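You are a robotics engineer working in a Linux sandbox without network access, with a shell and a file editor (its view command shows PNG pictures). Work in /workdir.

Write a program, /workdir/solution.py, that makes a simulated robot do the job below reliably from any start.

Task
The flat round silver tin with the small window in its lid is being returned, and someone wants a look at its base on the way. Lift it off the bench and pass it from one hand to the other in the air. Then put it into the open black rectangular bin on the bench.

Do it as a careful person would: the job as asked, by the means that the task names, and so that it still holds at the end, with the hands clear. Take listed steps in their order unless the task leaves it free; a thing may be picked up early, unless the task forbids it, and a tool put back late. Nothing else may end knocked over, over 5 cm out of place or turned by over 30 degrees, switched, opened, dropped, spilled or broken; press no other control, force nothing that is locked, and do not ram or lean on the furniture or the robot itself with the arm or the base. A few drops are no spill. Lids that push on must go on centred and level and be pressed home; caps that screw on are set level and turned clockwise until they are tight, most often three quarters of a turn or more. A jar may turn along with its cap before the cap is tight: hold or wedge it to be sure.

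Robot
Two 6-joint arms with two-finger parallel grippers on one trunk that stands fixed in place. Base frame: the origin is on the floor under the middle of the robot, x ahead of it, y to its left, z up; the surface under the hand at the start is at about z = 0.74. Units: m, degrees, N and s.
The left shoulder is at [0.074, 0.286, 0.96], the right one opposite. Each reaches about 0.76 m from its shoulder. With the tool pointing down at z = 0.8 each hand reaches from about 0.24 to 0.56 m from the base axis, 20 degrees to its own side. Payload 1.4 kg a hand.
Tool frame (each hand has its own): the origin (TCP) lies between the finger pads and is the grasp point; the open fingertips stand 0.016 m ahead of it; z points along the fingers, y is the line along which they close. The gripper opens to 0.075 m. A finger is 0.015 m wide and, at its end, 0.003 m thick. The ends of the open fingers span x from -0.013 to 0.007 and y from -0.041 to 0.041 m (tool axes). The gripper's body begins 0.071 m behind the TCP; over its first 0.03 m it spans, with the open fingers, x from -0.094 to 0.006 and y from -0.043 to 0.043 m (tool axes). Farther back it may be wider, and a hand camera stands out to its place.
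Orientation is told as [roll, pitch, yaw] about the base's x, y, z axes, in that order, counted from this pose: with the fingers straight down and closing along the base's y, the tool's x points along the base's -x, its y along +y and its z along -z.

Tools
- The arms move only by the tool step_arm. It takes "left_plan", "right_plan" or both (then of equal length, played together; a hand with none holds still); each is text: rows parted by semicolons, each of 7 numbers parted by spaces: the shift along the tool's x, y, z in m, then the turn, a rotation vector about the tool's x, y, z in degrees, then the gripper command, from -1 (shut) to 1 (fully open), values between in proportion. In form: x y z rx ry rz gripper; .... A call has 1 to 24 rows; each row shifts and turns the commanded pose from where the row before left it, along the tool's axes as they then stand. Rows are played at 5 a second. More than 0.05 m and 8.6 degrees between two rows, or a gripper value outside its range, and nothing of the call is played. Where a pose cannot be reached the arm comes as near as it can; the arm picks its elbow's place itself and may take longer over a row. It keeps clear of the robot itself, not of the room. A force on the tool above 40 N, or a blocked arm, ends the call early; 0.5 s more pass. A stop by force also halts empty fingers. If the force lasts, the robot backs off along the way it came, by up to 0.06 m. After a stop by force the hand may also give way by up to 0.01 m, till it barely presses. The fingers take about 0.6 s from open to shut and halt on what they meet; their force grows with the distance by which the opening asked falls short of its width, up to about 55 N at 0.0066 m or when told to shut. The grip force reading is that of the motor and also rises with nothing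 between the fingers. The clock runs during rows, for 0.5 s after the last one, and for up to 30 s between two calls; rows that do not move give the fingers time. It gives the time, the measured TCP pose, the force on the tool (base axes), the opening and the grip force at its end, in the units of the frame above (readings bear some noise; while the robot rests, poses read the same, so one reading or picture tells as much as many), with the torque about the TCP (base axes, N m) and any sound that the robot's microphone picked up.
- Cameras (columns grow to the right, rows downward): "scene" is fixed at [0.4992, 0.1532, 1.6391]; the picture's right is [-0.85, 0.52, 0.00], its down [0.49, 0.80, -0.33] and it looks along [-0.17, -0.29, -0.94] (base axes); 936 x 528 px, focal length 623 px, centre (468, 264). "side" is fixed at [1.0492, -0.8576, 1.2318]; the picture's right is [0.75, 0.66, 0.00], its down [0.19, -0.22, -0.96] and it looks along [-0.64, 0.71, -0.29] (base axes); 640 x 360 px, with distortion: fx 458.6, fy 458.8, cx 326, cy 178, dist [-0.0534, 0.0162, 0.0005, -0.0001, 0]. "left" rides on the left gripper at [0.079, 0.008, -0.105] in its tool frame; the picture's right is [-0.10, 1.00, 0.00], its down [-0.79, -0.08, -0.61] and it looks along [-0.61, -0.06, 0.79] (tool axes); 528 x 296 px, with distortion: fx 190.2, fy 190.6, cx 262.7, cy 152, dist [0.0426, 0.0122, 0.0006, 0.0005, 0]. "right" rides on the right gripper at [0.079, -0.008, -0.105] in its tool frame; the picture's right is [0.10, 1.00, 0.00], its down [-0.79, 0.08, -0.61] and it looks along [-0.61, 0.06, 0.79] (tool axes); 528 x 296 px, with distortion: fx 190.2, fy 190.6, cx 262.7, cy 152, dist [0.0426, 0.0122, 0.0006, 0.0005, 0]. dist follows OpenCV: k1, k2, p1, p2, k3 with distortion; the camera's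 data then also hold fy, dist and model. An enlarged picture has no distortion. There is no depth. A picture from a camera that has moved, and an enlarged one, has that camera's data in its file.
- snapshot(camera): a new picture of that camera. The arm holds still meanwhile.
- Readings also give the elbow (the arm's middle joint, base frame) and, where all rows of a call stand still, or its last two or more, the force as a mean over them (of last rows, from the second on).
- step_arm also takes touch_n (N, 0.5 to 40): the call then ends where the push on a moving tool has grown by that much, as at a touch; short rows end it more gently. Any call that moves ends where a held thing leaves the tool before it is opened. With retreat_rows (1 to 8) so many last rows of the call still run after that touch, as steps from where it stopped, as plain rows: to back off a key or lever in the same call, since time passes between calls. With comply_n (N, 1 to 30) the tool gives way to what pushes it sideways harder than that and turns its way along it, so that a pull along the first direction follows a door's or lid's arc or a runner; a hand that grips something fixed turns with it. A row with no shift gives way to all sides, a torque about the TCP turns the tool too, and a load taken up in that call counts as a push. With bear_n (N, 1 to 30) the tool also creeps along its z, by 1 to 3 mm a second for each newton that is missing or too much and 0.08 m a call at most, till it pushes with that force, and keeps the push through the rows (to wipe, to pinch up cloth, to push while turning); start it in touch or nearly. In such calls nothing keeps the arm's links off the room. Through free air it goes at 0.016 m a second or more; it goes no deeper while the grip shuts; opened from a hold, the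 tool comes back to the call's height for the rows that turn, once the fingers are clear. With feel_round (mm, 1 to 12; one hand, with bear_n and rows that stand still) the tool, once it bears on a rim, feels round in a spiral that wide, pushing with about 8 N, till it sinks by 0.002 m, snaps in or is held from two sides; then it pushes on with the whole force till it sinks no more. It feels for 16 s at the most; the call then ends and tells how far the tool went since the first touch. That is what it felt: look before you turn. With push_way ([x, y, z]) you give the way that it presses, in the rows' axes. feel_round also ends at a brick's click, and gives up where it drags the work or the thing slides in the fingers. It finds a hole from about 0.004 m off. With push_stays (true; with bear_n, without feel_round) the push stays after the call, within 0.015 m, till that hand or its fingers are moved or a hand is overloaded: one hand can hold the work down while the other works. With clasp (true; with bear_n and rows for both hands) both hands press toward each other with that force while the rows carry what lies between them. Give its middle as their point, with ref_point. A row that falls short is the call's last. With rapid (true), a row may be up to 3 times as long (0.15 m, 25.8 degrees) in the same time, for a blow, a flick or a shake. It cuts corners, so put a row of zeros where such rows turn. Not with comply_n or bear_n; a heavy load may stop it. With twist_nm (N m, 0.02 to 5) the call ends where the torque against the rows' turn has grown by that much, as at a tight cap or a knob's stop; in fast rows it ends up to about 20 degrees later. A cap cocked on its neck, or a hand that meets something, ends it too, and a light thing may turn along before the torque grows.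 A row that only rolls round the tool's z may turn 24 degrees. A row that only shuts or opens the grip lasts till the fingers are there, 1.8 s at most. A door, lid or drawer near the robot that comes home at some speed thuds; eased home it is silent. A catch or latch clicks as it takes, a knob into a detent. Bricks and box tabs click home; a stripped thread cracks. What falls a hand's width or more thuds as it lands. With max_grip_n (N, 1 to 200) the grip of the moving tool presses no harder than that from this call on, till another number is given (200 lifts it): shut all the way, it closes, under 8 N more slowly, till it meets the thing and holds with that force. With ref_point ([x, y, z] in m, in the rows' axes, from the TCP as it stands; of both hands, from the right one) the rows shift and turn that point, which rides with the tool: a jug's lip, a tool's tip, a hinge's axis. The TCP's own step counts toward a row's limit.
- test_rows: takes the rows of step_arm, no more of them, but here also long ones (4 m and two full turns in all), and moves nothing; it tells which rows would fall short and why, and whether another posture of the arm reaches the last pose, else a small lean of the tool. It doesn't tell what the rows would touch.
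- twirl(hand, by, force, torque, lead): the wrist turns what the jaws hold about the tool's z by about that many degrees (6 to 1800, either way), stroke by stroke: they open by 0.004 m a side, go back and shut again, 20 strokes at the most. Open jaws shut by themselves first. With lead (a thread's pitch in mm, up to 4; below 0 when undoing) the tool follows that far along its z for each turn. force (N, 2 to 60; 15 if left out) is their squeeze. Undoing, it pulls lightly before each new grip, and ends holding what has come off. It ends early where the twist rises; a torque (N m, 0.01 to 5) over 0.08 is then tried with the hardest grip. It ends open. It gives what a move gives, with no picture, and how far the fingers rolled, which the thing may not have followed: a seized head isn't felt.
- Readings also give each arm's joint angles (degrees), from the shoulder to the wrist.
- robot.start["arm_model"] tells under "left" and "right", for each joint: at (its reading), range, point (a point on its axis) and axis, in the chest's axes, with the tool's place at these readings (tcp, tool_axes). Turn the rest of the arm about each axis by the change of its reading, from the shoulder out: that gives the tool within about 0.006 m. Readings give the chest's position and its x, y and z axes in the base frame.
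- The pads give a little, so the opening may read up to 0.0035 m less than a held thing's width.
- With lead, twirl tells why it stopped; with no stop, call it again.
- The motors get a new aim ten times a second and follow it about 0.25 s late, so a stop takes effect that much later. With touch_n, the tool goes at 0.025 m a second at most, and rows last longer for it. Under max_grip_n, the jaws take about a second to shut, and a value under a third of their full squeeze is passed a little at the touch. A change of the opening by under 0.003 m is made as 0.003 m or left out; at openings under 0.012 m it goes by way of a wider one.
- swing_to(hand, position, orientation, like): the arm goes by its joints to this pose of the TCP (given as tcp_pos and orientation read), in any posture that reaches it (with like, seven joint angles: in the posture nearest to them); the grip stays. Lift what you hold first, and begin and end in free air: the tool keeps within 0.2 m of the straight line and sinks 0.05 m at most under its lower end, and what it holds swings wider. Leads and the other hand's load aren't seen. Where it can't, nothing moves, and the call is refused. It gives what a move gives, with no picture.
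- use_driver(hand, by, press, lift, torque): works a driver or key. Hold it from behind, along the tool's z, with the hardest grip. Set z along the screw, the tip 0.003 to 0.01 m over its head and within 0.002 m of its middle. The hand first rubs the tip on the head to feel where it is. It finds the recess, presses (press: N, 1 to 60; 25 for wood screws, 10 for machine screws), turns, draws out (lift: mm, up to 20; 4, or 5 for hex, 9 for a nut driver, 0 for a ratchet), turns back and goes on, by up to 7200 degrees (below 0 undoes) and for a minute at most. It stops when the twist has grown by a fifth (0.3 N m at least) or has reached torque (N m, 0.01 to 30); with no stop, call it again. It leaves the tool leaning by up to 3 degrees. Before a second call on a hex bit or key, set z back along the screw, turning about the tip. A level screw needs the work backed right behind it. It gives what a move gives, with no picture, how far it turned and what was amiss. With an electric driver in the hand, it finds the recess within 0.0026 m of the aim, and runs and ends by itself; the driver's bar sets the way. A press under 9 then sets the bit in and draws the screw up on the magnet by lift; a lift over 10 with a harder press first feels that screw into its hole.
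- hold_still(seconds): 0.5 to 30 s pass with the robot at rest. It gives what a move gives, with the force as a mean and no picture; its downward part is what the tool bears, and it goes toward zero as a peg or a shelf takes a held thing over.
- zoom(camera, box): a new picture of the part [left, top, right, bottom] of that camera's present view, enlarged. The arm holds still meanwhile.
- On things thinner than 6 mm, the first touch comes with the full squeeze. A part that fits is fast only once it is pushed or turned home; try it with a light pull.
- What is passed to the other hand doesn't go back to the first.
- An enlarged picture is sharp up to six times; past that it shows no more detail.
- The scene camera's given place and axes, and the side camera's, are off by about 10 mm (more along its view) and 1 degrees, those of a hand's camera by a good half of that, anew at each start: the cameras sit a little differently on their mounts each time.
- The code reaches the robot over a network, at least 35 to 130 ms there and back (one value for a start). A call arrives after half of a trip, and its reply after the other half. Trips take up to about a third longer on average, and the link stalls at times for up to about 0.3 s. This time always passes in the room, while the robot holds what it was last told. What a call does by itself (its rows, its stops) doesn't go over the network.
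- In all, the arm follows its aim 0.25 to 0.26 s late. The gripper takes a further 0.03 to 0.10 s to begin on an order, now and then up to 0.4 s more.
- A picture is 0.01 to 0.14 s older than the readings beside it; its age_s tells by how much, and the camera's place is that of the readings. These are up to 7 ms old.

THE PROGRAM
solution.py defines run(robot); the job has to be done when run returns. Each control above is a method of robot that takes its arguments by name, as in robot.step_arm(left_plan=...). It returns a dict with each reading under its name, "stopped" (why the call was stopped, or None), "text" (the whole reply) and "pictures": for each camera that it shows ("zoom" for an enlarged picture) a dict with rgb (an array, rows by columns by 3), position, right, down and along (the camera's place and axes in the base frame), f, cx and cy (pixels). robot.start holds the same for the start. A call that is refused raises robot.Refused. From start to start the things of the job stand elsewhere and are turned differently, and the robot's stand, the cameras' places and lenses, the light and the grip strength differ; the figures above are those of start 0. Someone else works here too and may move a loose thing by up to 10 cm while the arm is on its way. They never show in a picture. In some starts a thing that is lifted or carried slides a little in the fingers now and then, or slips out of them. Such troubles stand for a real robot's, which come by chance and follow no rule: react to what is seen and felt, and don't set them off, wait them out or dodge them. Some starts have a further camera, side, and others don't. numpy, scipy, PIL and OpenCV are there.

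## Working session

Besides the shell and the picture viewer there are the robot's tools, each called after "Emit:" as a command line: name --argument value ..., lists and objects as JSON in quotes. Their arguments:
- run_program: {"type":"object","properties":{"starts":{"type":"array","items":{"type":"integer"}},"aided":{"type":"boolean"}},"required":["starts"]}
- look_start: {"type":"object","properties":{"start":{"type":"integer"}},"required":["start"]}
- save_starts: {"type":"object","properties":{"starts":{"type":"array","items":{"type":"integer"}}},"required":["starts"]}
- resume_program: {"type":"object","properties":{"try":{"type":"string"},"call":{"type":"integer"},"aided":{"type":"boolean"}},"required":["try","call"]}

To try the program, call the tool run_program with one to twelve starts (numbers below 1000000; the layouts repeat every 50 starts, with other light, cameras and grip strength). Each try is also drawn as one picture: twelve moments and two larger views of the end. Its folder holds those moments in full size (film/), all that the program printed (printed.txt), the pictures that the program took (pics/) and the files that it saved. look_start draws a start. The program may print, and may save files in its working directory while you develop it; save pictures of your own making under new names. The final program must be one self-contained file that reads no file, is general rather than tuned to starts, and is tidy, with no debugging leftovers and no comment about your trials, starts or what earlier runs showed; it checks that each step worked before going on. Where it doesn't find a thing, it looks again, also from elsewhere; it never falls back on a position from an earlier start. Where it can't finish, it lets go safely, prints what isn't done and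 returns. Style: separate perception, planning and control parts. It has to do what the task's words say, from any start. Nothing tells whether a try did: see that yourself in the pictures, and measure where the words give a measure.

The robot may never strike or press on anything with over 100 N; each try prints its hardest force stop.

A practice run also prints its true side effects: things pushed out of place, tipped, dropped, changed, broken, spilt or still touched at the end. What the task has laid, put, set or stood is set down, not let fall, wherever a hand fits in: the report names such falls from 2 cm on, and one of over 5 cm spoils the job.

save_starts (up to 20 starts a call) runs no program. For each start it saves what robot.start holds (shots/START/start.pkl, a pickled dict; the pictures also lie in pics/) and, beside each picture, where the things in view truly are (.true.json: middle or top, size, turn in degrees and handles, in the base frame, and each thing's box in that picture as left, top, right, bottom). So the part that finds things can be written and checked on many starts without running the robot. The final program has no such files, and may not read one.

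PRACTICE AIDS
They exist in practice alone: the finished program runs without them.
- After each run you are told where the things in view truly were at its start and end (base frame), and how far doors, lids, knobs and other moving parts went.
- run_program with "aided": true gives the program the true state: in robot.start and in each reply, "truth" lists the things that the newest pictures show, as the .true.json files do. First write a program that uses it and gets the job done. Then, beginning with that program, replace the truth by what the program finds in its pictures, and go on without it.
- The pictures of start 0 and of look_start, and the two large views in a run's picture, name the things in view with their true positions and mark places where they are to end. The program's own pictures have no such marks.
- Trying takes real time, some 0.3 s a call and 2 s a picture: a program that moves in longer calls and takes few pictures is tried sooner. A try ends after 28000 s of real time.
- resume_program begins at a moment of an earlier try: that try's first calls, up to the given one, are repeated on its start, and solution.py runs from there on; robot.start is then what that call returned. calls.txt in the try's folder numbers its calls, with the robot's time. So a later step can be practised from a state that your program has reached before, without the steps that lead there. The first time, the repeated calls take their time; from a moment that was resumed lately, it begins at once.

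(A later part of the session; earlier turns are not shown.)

Emit:
run_program --starts '[917,918,919,920,921,922,924,925,926,928,929,930]' --aided false

```text
start 917: the program ran to its end; ended at 80 s after 61 calls; force stops 0; side effects: none; picture: runs/046_start917/film.png
truly, at the start (base frame, m): desiccant tin middle [0.563, -0.062, 0.752], turned 36.0 degrees; returns bin middle [0.525, 0.137, 0.775], turned -114.0 degrees; lithium cell middle [0.618, -0.32, 0.749], turned -83.0 degrees
truly, at the end (base frame, m): desiccant tin middle [0.543, 0.124, 0.756], turned -172.0 degrees; returns bin middle [0.525, 0.137, 0.775], turned -114.0 degrees; white test lead middle [0.601, 0.374, 0.743]; lithium cell middle [0.618, -0.32, 0.749], turned -83.0 degrees; white lead second plug middle [0.582, 0.523, 0.746], turned 0.0 degrees; keystone jack middle [0.621, -0.488, 0.755], turned -114.0 degrees; lithium cell middle [0.662, -0.32, 0.749], turned -88.0 degrees; white lead first plug middle [0.622, 0.498, 0.746], turned 0.0 degrees; keystone jack middle [0.668, -0.422, 0.755], turned -108.0 degrees; green test lead middle [0.671, 0.374, 0.743]; jacks bin middle [0.665, -0.46, 0.762], turned -90.0 degrees; lithium cell middle [0.706, -0.32, 0.749], turned -93.0 degrees; green lead second plug middle [0.652, 0.523, 0.746], turned 0.0 degrees
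truly, parts that move: insert press power switch turns from -24 (shut) to 24 (open) degrees: -24 at the start, -24 to -24 on the way, -24 at the end; insert press handle slides from 0 (shut) to 62 (open) mm: -0 at the start, -0 to -0 on the way, -0 at the end; cell tester test button slides from 0 (shut) to 3 (open) mm: -0 at the start, -0 to -0 on the way, -0 at the end; cable tester test button slides from 0 (shut) to 3 (open) mm: -0 at the start, -0 to -0 on the way, -0 at the end
Done: the tin was passed from hand to hand and lies in the bin.

start 918: the program ran to its end; ended at 113 s after 84 calls; force stops 0; side effects: none; picture: runs/046_start918/film.png
truly, at the start (base frame, m): desiccant tin middle [0.673, -0.221, 0.752], turned 149.0 degrees; returns bin middle [0.518, 0.011, 0.775], turned 98.0 degrees
truly, at the end (base frame, m): desiccant tin middle [0.58, -0.003, 0.756], turned -48.0 degrees; returns bin middle [0.518, 0.011, 0.775], turned 98.0 degrees; white test lead middle [0.601, 0.324, 0.743]; lithium cell middle [0.618, -0.37, 0.749], turned -83.0 degrees; white lead second plug middle [0.582, 0.473, 0.746], turned 0.0 degrees; keystone jack middle [0.616, -0.47, 0.755], turned -98.0 degrees; white lead first plug middle [0.622, 0.448, 0.746], turned 0.0 degrees; keystone jack middle [0.617, -0.501, 0.755], turned -107.0 degrees; lithium cell middle [0.662, -0.37, 0.749], turned -88.0 degrees; green test lead middle [0.671, 0.324, 0.743]; keystone jack middle [0.621, -0.538, 0.755], turned -114.0 degrees; green lead second plug middle [0.652, 0.473, 0.746], turned 0.0 degrees; keystone jack middle [0.668, -0.472, 0.755], turned -108.0 degrees; keystone jack middle [0.666, -0.505, 0.755], turned -97.0 degrees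; jacks bin middle [0.665, -0.51, 0.762], turned -90.0 degrees; lithium cell middle [0.706, -0.37, 0.749], turned -93.0 degrees
truly, parts that move: insert press power switch turns from -24 (shut) to 24 (open) degrees: -24 at the start, -24 to -24 on the way, -24 at the end; cell tester test button slides from 0 (shut) to 3 (open) mm: -0 at the start, -0 to -0 on the way, -0 at the end; insert press handle slides from 0 (shut) to 62 (open) mm: -0 at the start, -0 to -0 on the way, -0 at the end
Setback: the tin has moved.
Done: the tin was passed from hand to hand and lies in the bin.

start 919: the program ran to its end; ended at 78 s after 60 calls; force stops 0; side effects: none; picture: runs/046_start919/film.png
truly, at the start (base frame, m): desiccant tin middle [0.422, -0.219, 0.752], turned 72.0 degrees; returns bin middle [0.582, 0.092, 0.775], turned -163.0 degrees; keystone jack middle [0.567, -0.451, 0.755], turned -107.0 degrees; keystone jack middle [0.566, -0.42, 0.755], turned -98.0 degrees; keystone jack middle [0.571, -0.487, 0.755], turned -114.0 degrees; lithium cell middle [0.568, -0.32, 0.749], turned -83.0 degrees; keystone jack middle [0.616, -0.455, 0.755], turned -97.0 degrees; jacks bin middle [0.615, -0.46, 0.762], turned -90.0 degrees
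truly, at the end (base frame, m): desiccant tin middle [0.601, 0.067, 0.756], turned -178.0 degrees; returns bin middle [0.582, 0.092, 0.775], turned -163.0 degrees; white test lead middle [0.551, 0.374, 0.743]; lithium cell middle [0.568, -0.32, 0.749], turned -83.0 degrees; keystone jack middle [0.566, -0.42, 0.755], turned -98.0 degrees; keystone jack middle [0.567, -0.451, 0.755], turned -107.0 degrees; lithium cell middle [0.612, -0.32, 0.749], turned -88.0 degrees; keystone jack middle [0.571, -0.487, 0.755], turned -114.0 degrees; keystone jack middle [0.618, -0.422, 0.755], turned -108.0 degrees; green test lead middle [0.621, 0.374, 0.743]; keystone jack middle [0.616, -0.455, 0.755], turned -97.0 degrees; jacks bin middle [0.615, -0.46, 0.762], turned -90.0 degrees; lithium cell middle [0.656, -0.32, 0.749], turned -93.0 degrees; keystone jack middle [0.62, -0.491, 0.755], turned -65.0 degrees; green lead second plug middle [0.602, 0.523, 0.746], turned 0.0 degrees; green lead first plug middle [0.642, 0.498, 0.746], turned 0.0 degrees
truly, parts that move: insert press power switch turns from -24 (shut) to 24 (open) degrees: -24 at the start, -24 to -24 on the way, -24 at the end; insert press handle slides from 0 (shut) to 62 (open) mm: -0 at the start, -0 to -0 on the way, -0 at the end
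Done: the tin was passed from hand to hand and lies in the bin.

start 920: the program ran to its end; ended at 136 s after 110 calls; force stops 0; side effects: none; picture: runs/046_start920/film.png
truly, at the start (base frame, m): desiccant tin middle [0.555, -0.129, 0.752], turned 161.0 degrees; returns bin middle [0.543, 0.132, 0.775], turned 142.0 degrees; lithium cell middle [0.618, -0.27, 0.749], turned -83.0 degrees
truly, at the end (base frame, m): desiccant tin middle [0.523, 0.095, 0.756], turned -142.0 degrees; returns bin middle [0.543, 0.132, 0.775], turned 142.0 degrees; white test lead middle [0.601, 0.424, 0.743]; keystone jack middle [0.617, -0.401, 0.755], turned -107.0 degrees; lithium cell middle [0.618, -0.27, 0.749], turned -83.0 degrees; keystone jack middle [0.621, -0.438, 0.755], turned -114.0 degrees; keystone jack middle [0.668, -0.372, 0.755], turned -108.0 degrees; lithium cell middle [0.662, -0.27, 0.749], turned -88.0 degrees; keystone jack middle [0.666, -0.405, 0.755], turned -97.0 degrees; jacks bin middle [0.665, -0.41, 0.762], turned -90.0 degrees; white lead second plug middle [0.582, 0.573, 0.746], turned 0.0 degrees; keystone jack middle [0.67, -0.441, 0.755], turned -65.0 degrees; green test lead middle [0.671, 0.424, 0.743]; white lead first plug middle [0.622, 0.548, 0.746], turned 0.0 degrees; lithium cell middle [0.706, -0.27, 0.749], turned -93.0 degrees
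truly, parts that move: insert press power switch turns from -24 (shut) to 24 (open) degrees: -24 at the start, -24 to -24 on the way, -24 at the end; cell tester test button slides from 0 (shut) to 3 (open) mm: -0 at the start, -0 to -0 on the way, -0 at the end; insert press handle slides from 0 (shut) to 62 (open) mm: -0 at the start, -0 to -0 on the way, -0 at the end
Setback: the tin has moved.
Setback: the tin slipped out of the right hand.
Setback: the tin slipped out of the right hand.
Done: the tin was passed from hand to hand and lies in the bin.

start 921: the program ran to its end; ended at 81 s after 62 calls; force stops 0; side effects: none; picture: runs/046_start921/film.png
truly, at the start (base frame, m): desiccant tin middle [0.715, -0.154, 0.752], turned -21.0 degrees; returns bin middle [0.528, 0.139, 0.775], turned 46.0 degrees; lithium cell middle [0.618, -0.27, 0.749], turned -83.0 degrees
truly, at the end (base frame, m): desiccant tin middle [0.556, 0.123, 0.756], turned 116.0 degrees; returns bin middle [0.528, 0.139, 0.775], turned 46.0 degrees; keystone jack middle [0.616, -0.37, 0.755], turned -98.0 degrees; keystone jack middle [0.617, -0.401, 0.755], turned -107.0 degrees; lithium cell middle [0.618, -0.27, 0.749], turned -83.0 degrees; white test lead middle [0.601, 0.424, 0.743]; keystone jack middle [0.621, -0.438, 0.755], turned -114.0 degrees; lithium cell middle [0.662, -0.27, 0.749], turned -88.0 degrees; keystone jack middle [0.668, -0.372, 0.755], turned -108.0 degrees; keystone jack middle [0.666, -0.405, 0.755], turned -97.0 degrees; jacks bin middle [0.665, -0.41, 0.762], turned -90.0 degrees; keystone jack middle [0.67, -0.441, 0.755], turned -65.0 degrees; white lead second plug middle [0.582, 0.573, 0.746], turned 0.0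 degrees; green test lead middle [0.671, 0.424, 0.743]; white lead first plug middle [0.622, 0.548, 0.746], turned 0.0 degrees; lithium cell middle [0.706, -0.27, 0.749], turned -93.0 degrees
truly, parts that move: cell tester test button slides from 0 (shut) to 3 (open) mm: -0 at the start, -0 to -0 on the way, -0 at the end; insert press power switch turns from -24 (shut) to 24 (open) degrees: -24 at the start, -24 to -24 on the way, -24 at the end; insert press handle slides from 0 (shut) to 62 (open) mm: -0 at the start, -0 to -0 on the way, -0 at the end
Done: the tin was passed from hand to hand and lies in the bin.

start 922: the program ran to its end; ended at 85 s after 65 calls; force stops 0; side effects: none; picture: runs/046_start922/film.png
truly, at the start (base frame, m): desiccant tin middle [0.527, -0.092, 0.752], turned 141.0 degrees; returns bin middle [0.522, 0.104, 0.775], turned -156.0 degrees; lithium cell middle [0.518, -0.32, 0.749], turned -83.0 degrees; lithium cell middle [0.562, -0.32, 0.749], turned -88.0 degrees; keystone jack middle [0.516, -0.42, 0.755], turned -98.0 degrees; lithium cell middle [0.606, -0.32, 0.749], turned -93.0 degrees; keystone jack middle [0.517, -0.451, 0.755], turned -107.0 degrees
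truly, at the end (base frame, m): desiccant tin middle [0.561, 0.071, 0.756], turned -136.0 degrees; returns bin middle [0.522, 0.104, 0.775], turned -156.0 degrees; white test lead middle [0.501, 0.374, 0.743]; lithium cell middle [0.518, -0.32, 0.749], turned -83.0 degrees; keystone jack middle [0.516, -0.42, 0.755], turned -98.0 degrees; keystone jack middle [0.517, -0.451, 0.755], turned -107.0 degrees; lithium cell middle [0.562, -0.32, 0.749], turned -88.0 degrees; keystone jack middle [0.521, -0.487, 0.755], turned -114.0 degrees; white lead second plug middle [0.482, 0.523, 0.746], turned 0.0 degrees; green test lead middle [0.571, 0.374, 0.743]; keystone jack middle [0.568, -0.422, 0.755], turned -108.0 degrees; white lead first plug middle [0.522, 0.498, 0.746], turned 0.0 degrees; keystone jack middle [0.566, -0.455, 0.755], turned -97.0 degrees; jacks bin middle [0.565, -0.46, 0.762], turned -90.0 degrees; lithium cell middle [0.606, -0.32, 0.749], turned -93.0 degrees; keystone jack middle [0.57, -0.491, 0.755], turned -65.0 degrees
truly, parts that move: insert press power switch turns from -24 (shut) to 24 (open) degrees: -24 at the start, -24 to -24 on the way, -24 at the end; cell tester test button slides from 0 (shut) to 3 (open) mm: -0 at the start, -0 to -0 on the way, -0 at the end; insert press handle slides from 0 (shut) to 62 (open) mm: -0 at the start, -0 to -0 on the way, -0 at the end; cable tester power switch turns from -24 (shut) to 24 (open) degrees: -24 at the start, -24 to -24 on the way, -24 at the end
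Done: the tin was passed from hand to hand and lies in the bin.

start 924: the program ran to its end; ended at 117 s after 93 calls; force stops 0; side effects: none; picture: runs/046_start924/film.png
truly, at the start (base frame, m): desiccant tin middle [0.531, -0.217, 0.752], turned 141.0 degrees; returns bin middle [0.55, 0.054, 0.775], turned 175.0 degrees; keystone jack middle [0.567, -0.451, 0.755], turned -107.0 degrees; keystone jack middle [0.571, -0.487, 0.755], turned -114.0 degrees; keystone jack middle [0.566, -0.42, 0.755], turned -98.0 degrees; lithium cell middle [0.568, -0.32, 0.749], turned -83.0 degrees
truly, at the end (base frame, m): desiccant tin middle [0.552, 0.036, 0.756], turned -114.0 degrees; returns bin middle [0.55, 0.054, 0.775], turned 175.0 degrees; white test lead middle [0.551, 0.374, 0.743]; lithium cell middle [0.567, -0.322, 0.749], turned -82.0 degrees; keystone jack middle [0.566, -0.42, 0.755], turned -98.0 degrees; keystone jack middle [0.567, -0.451, 0.755], turned -107.0 degrees; lithium cell middle [0.612, -0.322, 0.749], turned -88.0 degrees; keystone jack middle [0.571, -0.487, 0.755], turned -114.0 degrees; keystone jack middle [0.618, -0.422, 0.755], turned -108.0 degrees; green test lead middle [0.621, 0.374, 0.743]; keystone jack middle [0.616, -0.455, 0.755], turned -97.0 degrees; jacks bin middle [0.615, -0.46, 0.762], turned -90.0 degrees; lithium cell middle [0.656, -0.32, 0.749], turned -93.0 degrees; keystone jack middle [0.62, -0.491, 0.755], turned -65.0 degrees; green lead second plug middle [0.602, 0.523, 0.746], turned 0.0 degrees; green lead first plug middle [0.642, 0.498, 0.746], turned 0.0 degrees
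truly, parts that move: cell tester test button slides from 0 (shut) to 3 (open) mm: -0 at the start, -0 to -0 on the way, -0 at the end; insert press power switch turns from -24 (shut) to 24 (open) degrees: -24 at the start, -24 to -24 on the way, -24 at the end; insert press handle slides from 0 (shut) to 62 (open) mm: -0 at the start, -0 to -0 on the way, -0 at the end
Setback: the tin has moved.
Setback: the tin slipped out of the right hand.
Done: the tin was passed from hand to hand and lies in the bin.

start 925: the program ran to its end; ended at 78 s after 57 calls; force stops 0; side effects: none; picture: runs/046_start925/film.png
truly, at the start (base frame, m): desiccant tin middle [0.519, -0.004, 0.752], turned 32.0 degrees; returns bin middle [0.545, 0.188, 0.775], turned -174.0 degrees; lithium cell middle [0.518, -0.27, 0.749], turned -83.0 degrees; white test lead middle [0.501, 0.424, 0.743]; lithium cell middle [0.562, -0.27, 0.749], turned -88.0 degrees
truly, at the end (base frame, m): desiccant tin middle [0.548, 0.163, 0.756], turned 115.0 degrees; returns bin middle [0.545, 0.188, 0.775], turned -174.0 degrees; keystone jack middle [0.516, -0.37, 0.755], turned -98.0 degrees; keystone jack middle [0.517, -0.401, 0.755], turned -107.0 degrees; lithium cell middle [0.518, -0.27, 0.749], turned -83.0 degrees; white test lead middle [0.501, 0.424, 0.743]; keystone jack middle [0.521, -0.437, 0.755], turned -114.0 degrees; keystone jack middle [0.568, -0.372, 0.755], turned -108.0 degrees; lithium cell middle [0.562, -0.27, 0.749], turned -88.0 degrees; keystone jack middle [0.566, -0.405, 0.755], turned -97.0 degrees; jacks bin middle [0.565, -0.41, 0.762], turned -90.0 degrees; keystone jack middle [0.57, -0.441, 0.755], turned -65.0 degrees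; green test lead middle [0.571, 0.424, 0.743]; lithium cell middle [0.606, -0.27, 0.749], turned -93.0 degrees; white lead second plug middle [0.482, 0.573, 0.746], turned 0.0 degrees; white lead first plug middle [0.522, 0.548, 0.746], turned 0.0 degrees
truly, parts that move: insert press power switch turns from -24 (shut) to 24 (open) degrees: -24 at the start, -24 to -24 on the way, -24 at the end; insert press handle slides from 0 (shut) to 62 (open) mm: -0 at the start, -0 to -0 on the way, -0 at the end; cell tester test button slides from 0 (shut) to 3 (open) mm: -0 at the start, -0 to -0 on the way, -0 at the end; cable tester test button slides from 0 (shut) to 3 (open) mm: -0 at the start, -0 to -0 on the way, -0 at the end; label printer print button slides from 0 (shut) to 3 (open) mm: -0 at the start, -0 to -0 on the way, -0 at the end
Done: the tin was passed from hand to hand and lies in the bin.

start 926: the program ran to its end; ended at 83 s after 61 calls; force stops 0; side effects: none; picture: runs/046_start926/film.png
truly, at the start (base frame, m): desiccant tin middle [0.548, -0.1, 0.752], turned 10.0 degrees; returns bin middle [0.542, 0.115, 0.775], turned -89.0 degrees; keystone jack middle [0.621, -0.438, 0.755], turned -114.0 degrees; keystone jack middle [0.617, -0.401, 0.755], turned -107.0 degrees; keystone jack middle [0.616, -0.37, 0.755], turned -98.0 degrees
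truly, at the end (base frame, m): desiccant tin middle [0.589, 0.115, 0.756], turned 165.0 degrees; returns bin middle [0.542, 0.115, 0.775], turned -89.0 degrees; keystone jack middle [0.616, -0.37, 0.755], turned -98.0 degrees; keystone jack middle [0.617, -0.401, 0.755], turned -107.0 degrees; white test lead middle [0.601, 0.424, 0.743]; lithium cell middle [0.618, -0.27, 0.749], turned -83.0 degrees; keystone jack middle [0.621, -0.438, 0.755], turned -114.0 degrees; keystone jack middle [0.668, -0.372, 0.755], turned -108.0 degrees; lithium cell middle [0.662, -0.27, 0.749], turned -88.0 degrees; keystone jack middle [0.666, -0.405, 0.755], turned -97.0 degrees; jacks bin middle [0.665, -0.41, 0.762], turned -90.0 degrees; white lead second plug middle [0.582, 0.573, 0.746], turned 0.0 degrees; keystone jack middle [0.67, -0.441, 0.755], turned -65.0 degrees; green test lead middle [0.671, 0.424, 0.743]; white lead first plug middle [0.622, 0.548, 0.746], turned 0.0 degrees; lithium cell middle [0.706, -0.27, 0.749], turned -93.0 degrees
truly, parts that move: insert press power switch turns from -24 (shut) to 24 (open) degrees: -24 at the start, -24 to -24 on the way, -24 at the end; cell tester test button slides from 0 (shut) to 3 (open) mm: -0 at the start, -0 to -0 on the way, -0 at the end; insert press handle slides from 0 (shut) to 62 (open) mm: -0 at the start, -0 to -0 on the way, -0 at the end
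Done: the tin was passed from hand to hand and lies in the bin.

start 928: the program ran to its end; ended at 106 s after 80 calls; force stops 0; side effects: none; picture: runs/046_start928/film.png
truly, at the start (base frame, m): desiccant tin middle [0.63, -0.157, 0.752], turned -25.0 degrees; returns bin middle [0.503, 0.114, 0.775], turned -62.0 degrees; lithium cell middle [0.568, -0.32, 0.749], turned -83.0 degrees; white test lead middle [0.551, 0.374, 0.743]; lithium cell middle [0.612, -0.32, 0.749], turned -88.0 degrees
truly, at the end (base frame, m): desiccant tin middle [0.548, 0.123, 0.756], turned 127.0 degrees; returns bin middle [0.503, 0.114, 0.775], turned -62.0 degrees; white test lead middle [0.551, 0.374, 0.743]; lithium cell middle [0.568, -0.32, 0.749], turned -83.0 degrees; keystone jack middle [0.566, -0.42, 0.755], turned -98.0 degrees; white lead second plug middle [0.532, 0.523, 0.746], turned 0.0 degrees; lithium cell middle [0.612, -0.32, 0.749], turned -88.0 degrees; keystone jack middle [0.571, -0.487, 0.755], turned -114.0 degrees; white lead first plug middle [0.572, 0.498, 0.746], turned 0.0 degrees; green test lead middle [0.621, 0.374, 0.743]; keystone jack middle [0.618, -0.422, 0.755], turned -108.0 degrees; jacks bin middle [0.615, -0.46, 0.762], turned -90.0 degrees; lithium cell middle [0.656, -0.32, 0.749], turned -93.0 degrees; keystone jack middle [0.62, -0.491, 0.755], turned -65.0 degrees; green lead second plug middle [0.602, 0.523, 0.746], turned 0.0 degrees; green lead first plug middle [0.642, 0.498, 0.746], turned 0.0 degrees
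truly, parts that move: insert press power switch turns from -24 (shut) to 24 (open) degrees: -24 at the start, -24 to -24 on the way, -24 at the end; cell tester test button slides from 0 (shut) to 3 (open) mm: -0 at the start, -0 to -0 on the way, -0 at the end; insert press handle slides from 0 (shut) to 62 (open) mm: -0 at the start, -0 to -0 on the way, -0 at the end
Setback: the tin slipped out of the right hand.
Done: the tin was passed from hand to hand and lies in the bin.

start 929: the program ran to its end; ended at 85 s after 63 calls; force stops 0; side effects: none; picture: runs/046_start929/film.png
truly, at the start (base frame, m): desiccant tin middle [0.527, -0.117, 0.752], turned 68.0 degrees; returns bin middle [0.52, 0.087, 0.775], turned -74.0 degrees; white test lead middle [0.601, 0.324, 0.743]; keystone jack middle [0.616, -0.47, 0.755], turned -98.0 degrees; keystone jack middle [0.617, -0.501, 0.755], turned -107.0 degrees; keystone jack middle [0.621, -0.538, 0.755], turned -114.0 degrees; lithium cell middle [0.618, -0.37, 0.749], turned -83.0 degrees
truly, at the end (base frame, m): desiccant tin middle [0.568, 0.082, 0.756], turned -134.0 degrees; returns bin middle [0.52, 0.087, 0.775], turned -74.0 degrees; white test lead middle [0.601, 0.324, 0.743]; lithium cell middle [0.618, -0.37, 0.749], turned -83.0 degrees; white lead second plug middle [0.582, 0.473, 0.746], turned 0.0 degrees; keystone jack middle [0.616, -0.47, 0.755], turned -98.0 degrees; white lead first plug middle [0.622, 0.448, 0.746], turned 0.0 degrees; keystone jack middle [0.617, -0.501, 0.755], turned -107.0 degrees; lithium cell middle [0.662, -0.37, 0.749], turned -88.0 degrees; green test lead middle [0.671, 0.324, 0.743]; keystone jack middle [0.621,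 -0.538, 0.755], turned -114.0 degrees; green lead second plug middle [0.652, 0.473, 0.746], turned 0.0 degrees; keystone jack middle [0.668, -0.472, 0.755], turned -108.0 degrees; keystone jack middle [0.666, -0.505, 0.755], turned -97.0 degrees; lithium cell middle [0.706, -0.37, 0.749], turned -93.0 degrees; jacks bin middle [0.665, -0.51, 0.762], turned -90.0 degrees
truly, parts that move: insert press power switch turns from -24 (shut) to 24 (open) degrees: -24 at the start, -24 to -24 on the way, -24 at the end; insert press handle slides from 0 (shut) to 62 (open) mm: -0 at the start, -0 to -0 on the way, -0 at the end
Done: the tin was passed from hand to hand and lies in the bin.

start 930: the program ran to its end; ended at 77 s after 57 calls; force stops 0; side effects: none; picture: runs/046_start930/film.png
truly, at the start (base frame, m): desiccant tin middle [0.572, -0.059, 0.752], turned -157.0 degrees; returns bin middle [0.454, 0.165, 0.775], turned 80.0 degrees; white test lead middle [0.551, 0.374, 0.743]
truly, at the end (base frame, m): desiccant tin middle [0.498, 0.151, 0.756], turned -5.0 degrees; returns bin middle [0.454, 0.165, 0.775], turned 80.0 degrees; white test lead middle [0.551, 0.374, 0.743]; lithium cell middle [0.568, -0.32, 0.749], turned -83.0 degrees; keystone jack middle [0.566, -0.42, 0.755], turned -98.0 degrees; keystone jack middle [0.567, -0.451, 0.755], turned -107.0 degrees; lithium cell middle [0.612, -0.32, 0.749], turned -88.0 degrees; white lead second plug middle [0.532, 0.523, 0.746], turned 0.0 degrees; keystone jack middle [0.571, -0.487, 0.755], turned -114.0 degrees; white lead first plug middle [0.572, 0.498, 0.746], turned 0.0 degrees; keystone jack middle [0.618, -0.422, 0.755], turned -108.0 degrees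; green test lead middle [0.621, 0.374, 0.743]; keystone jack middle [0.616, -0.454, 0.755], turned -97.0 degrees; jacks bin middle [0.615, -0.46, 0.762], turned -90.0 degrees; lithium cell middle [0.656, -0.32, 0.749], turned -93.0 degrees; keystone jack middle [0.62, -0.491, 0.755], turned -65.0 degrees
truly, parts that move: insert press power switch turns from -24 (shut) to 24 (open) degrees: -24 at the start, -24 to -24 on the way, -24 at the end; insert press handle slides from 0 (shut) to 62 (open) mm: -0 at the start, -0 to -0 on the way, -0 at the end; cell tester test button slides from 0 (shut) to 3 (open) mm: -0 at the start, -0 to -0 on the way, -0 at the end
Done: the tin was passed from hand to hand and lies in the bin.
```

View /workdir/runs/046_start924/film.png

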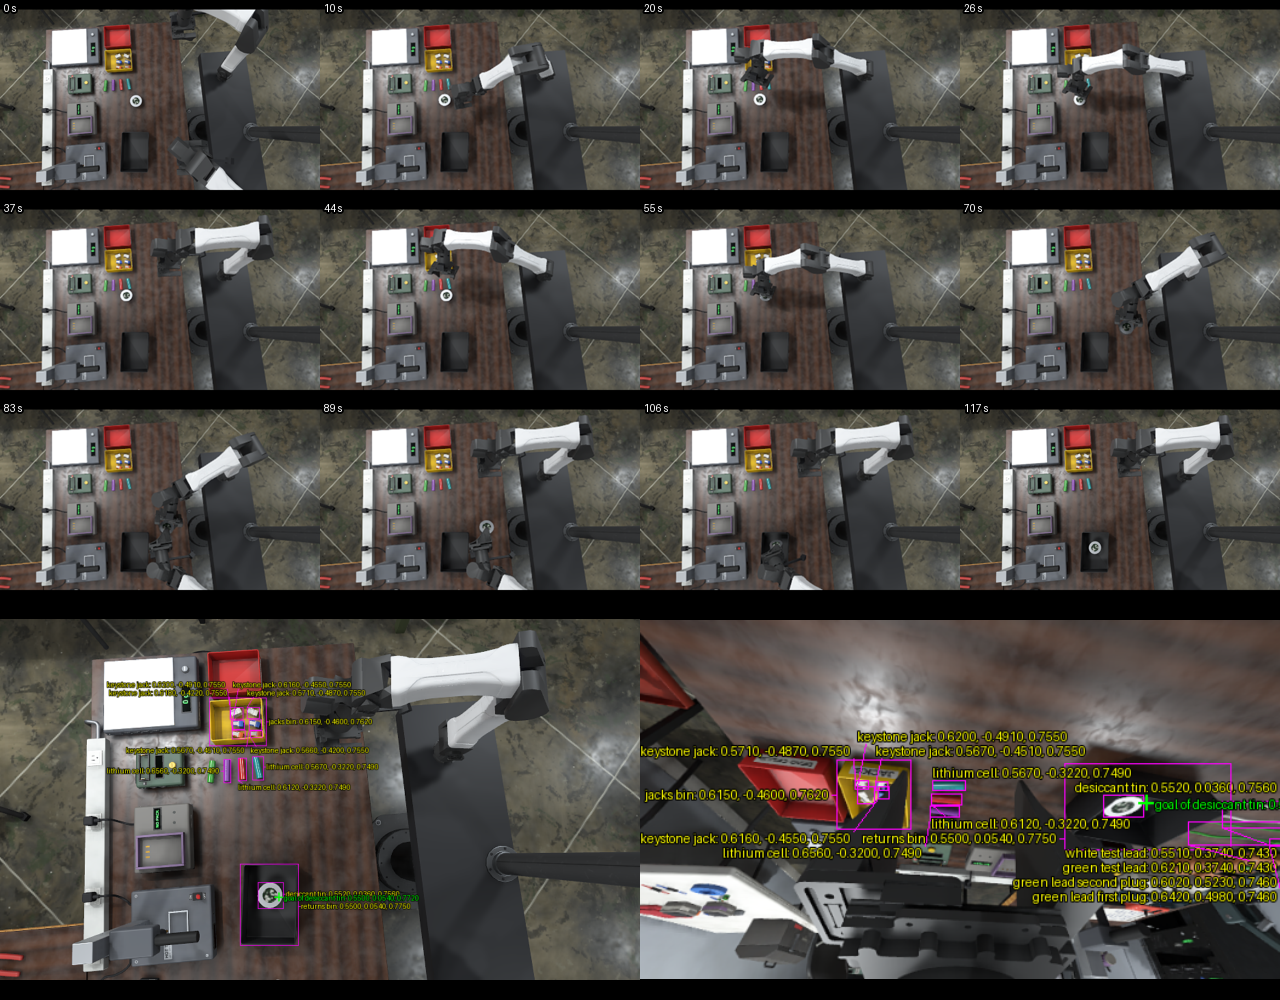

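View /workdir/runs/046_start920/film.png

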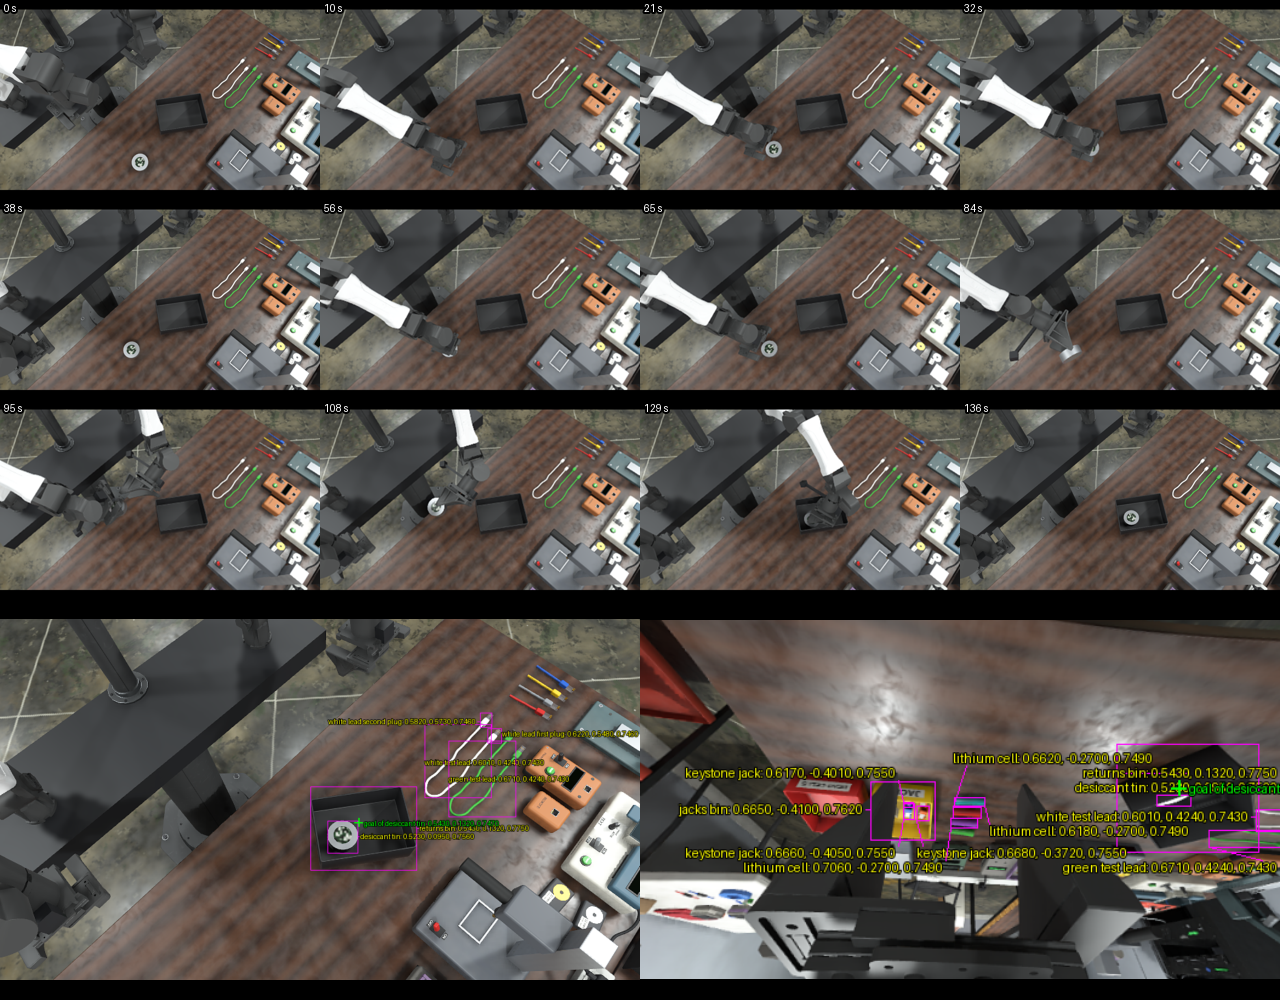

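```bash
cd /workdir && for s in 924 920 928; do echo == $s; ls runs/046_start$s/pics | grep png | tr '\n' ' '; echo; done; cat runs/046_start924/calls.txt | tr '\n' ';'
```

```text
== 924
000_left.png 000_right.png 000_scene.png 000_side.png 003_scene.png 005_right.png 010_right.png 013_scene.png 015_right.png 021_right.png 026_right.png 037_scene.png 039_right.png 046_right.png 051_right.png 060_right.png 068_right.png 071_left.png 075_left.png 077_left.png 079_left.png 088_left.png 090_left.png 095_left.png 097_left.png 099_left.png 108_left.png 
== 920
000_left.png 000_right.png 000_scene.png 000_side.png 003_scene.png 005_right.png 010_right.png 014_scene.png 016_right.png 022_right.png 024_right.png 039_scene.png 041_right.png 047_right.png 052_right.png 061_scene.png 063_right.png 069_right.png 071_right.png 080_right.png 087_right.png 091_left.png 095_left.png 097_left.png 099_left.png 108_left.png 110_left.png 114_left.png 116_left.png 118_left.png 129_left.png 
== 928
000_left.png 000_right.png 000_scene.png 000_side.png 003_scene.png 005_right.png 011_right.png 017_right.png 027_scene.png 029_right.png 032_right.png 034_right.png 042_right.png 050_right.png 053_left.png 057_left.png 059_left.png 061_left.png 074_left.png 077_left.png 082_left.png 084_left.png 086_left.png 095_left.png 
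1 2.2 s step_arm;2 4.3 s step_arm;3 4.5 s snapshot;4 7.4 s step_arm;5 7.4 s snapshot;6 8.6 s step_arm;7 10.0 s step_arm;8 10.7 s step_arm;9 10.8 s snapshot;10 12.1 s step_arm;11 14.0 s step_arm;12 14.1 s snapshot;13 17.2 s step_arm;14 17.3 s snapshot;15 20.2 s step_arm;16 21.6 s step_arm;17 22.4 s step_arm;18 23.1 s step_arm;19 23.1 s snapshot;20 24.2 s hold_still;21 25.0 s step_arm;22 25.8 s step_arm;23 25.8 s snapshot;24 27.4 s step_arm;25 28.1 s step_arm;26 29.5 s step_arm;27 30.5 s hold_still;28 31.7 s step_arm;29 33.6 s step_arm;30 34.4 s step_arm;31 37.0 s step_arm;32 37.0 s snapshot;33 40.6 s step_arm;34 40.7 s snapshot;35 44.1 s step_arm;36 45.5 s step_arm;37 46.3 s step_arm;38 47.0 s step_arm;39 47.8 s step_arm;40 47.9 s snapshot;41 49.0 s hold_still;42 49.7 s step_arm;43 50.5 s step_arm;44 50.5 s snapshot;45 52.1 s step_arm;46 52.9 s step_arm;47 53.6 s step_arm;48 55.3 s step_arm;49 56.3 s hold_still;50 57.5 s step_arm;51 59.1 s step_arm;52 59.1 s snapshot;53 60.3 s step_arm;54 63.5 s step_arm;55 66.0 s hold_still;56 67.0 s hold_still;57 70.2 s step_arm;58 70.3 s snapshot;59 71.5 s hold_still;60 73.9 s step_arm;61 73.9 s snapshot;62 75.8 s step_arm;63 76.9 s step_arm;64 77.0 s snapshot;65 78.5 s step_arm;66 78.5 s snapshot;67 79.8 s step_arm;68 79.9 s snapshot;69 82.6 s step_arm;70 83.6 s hold_still;71 84.6 s step_arm;72 85.9 s step_arm;73 89.1 s step_arm;74 90.2 s hold_still;75 90.2 s snapshot;76 93.6 s step_arm;77 93.7 s snapshot;78 98.8 s step_arm;79 99.5 s step_arm;80 100.3 s step_arm;81 100.3 s snapshot;82 102.0 s step_arm;83 102.1 s snapshot;84 103.9 s step_arm;85 103.9 s snapshot;86 106.3 s step_arm;87 108.1 s step_arm;88 108.9 s step_arm;89 109.8 s step_arm;90 111.8 s step_arm;91 113.5 s step_arm;92 113.6 s snapshot;93 116.7 s step_arm;
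```

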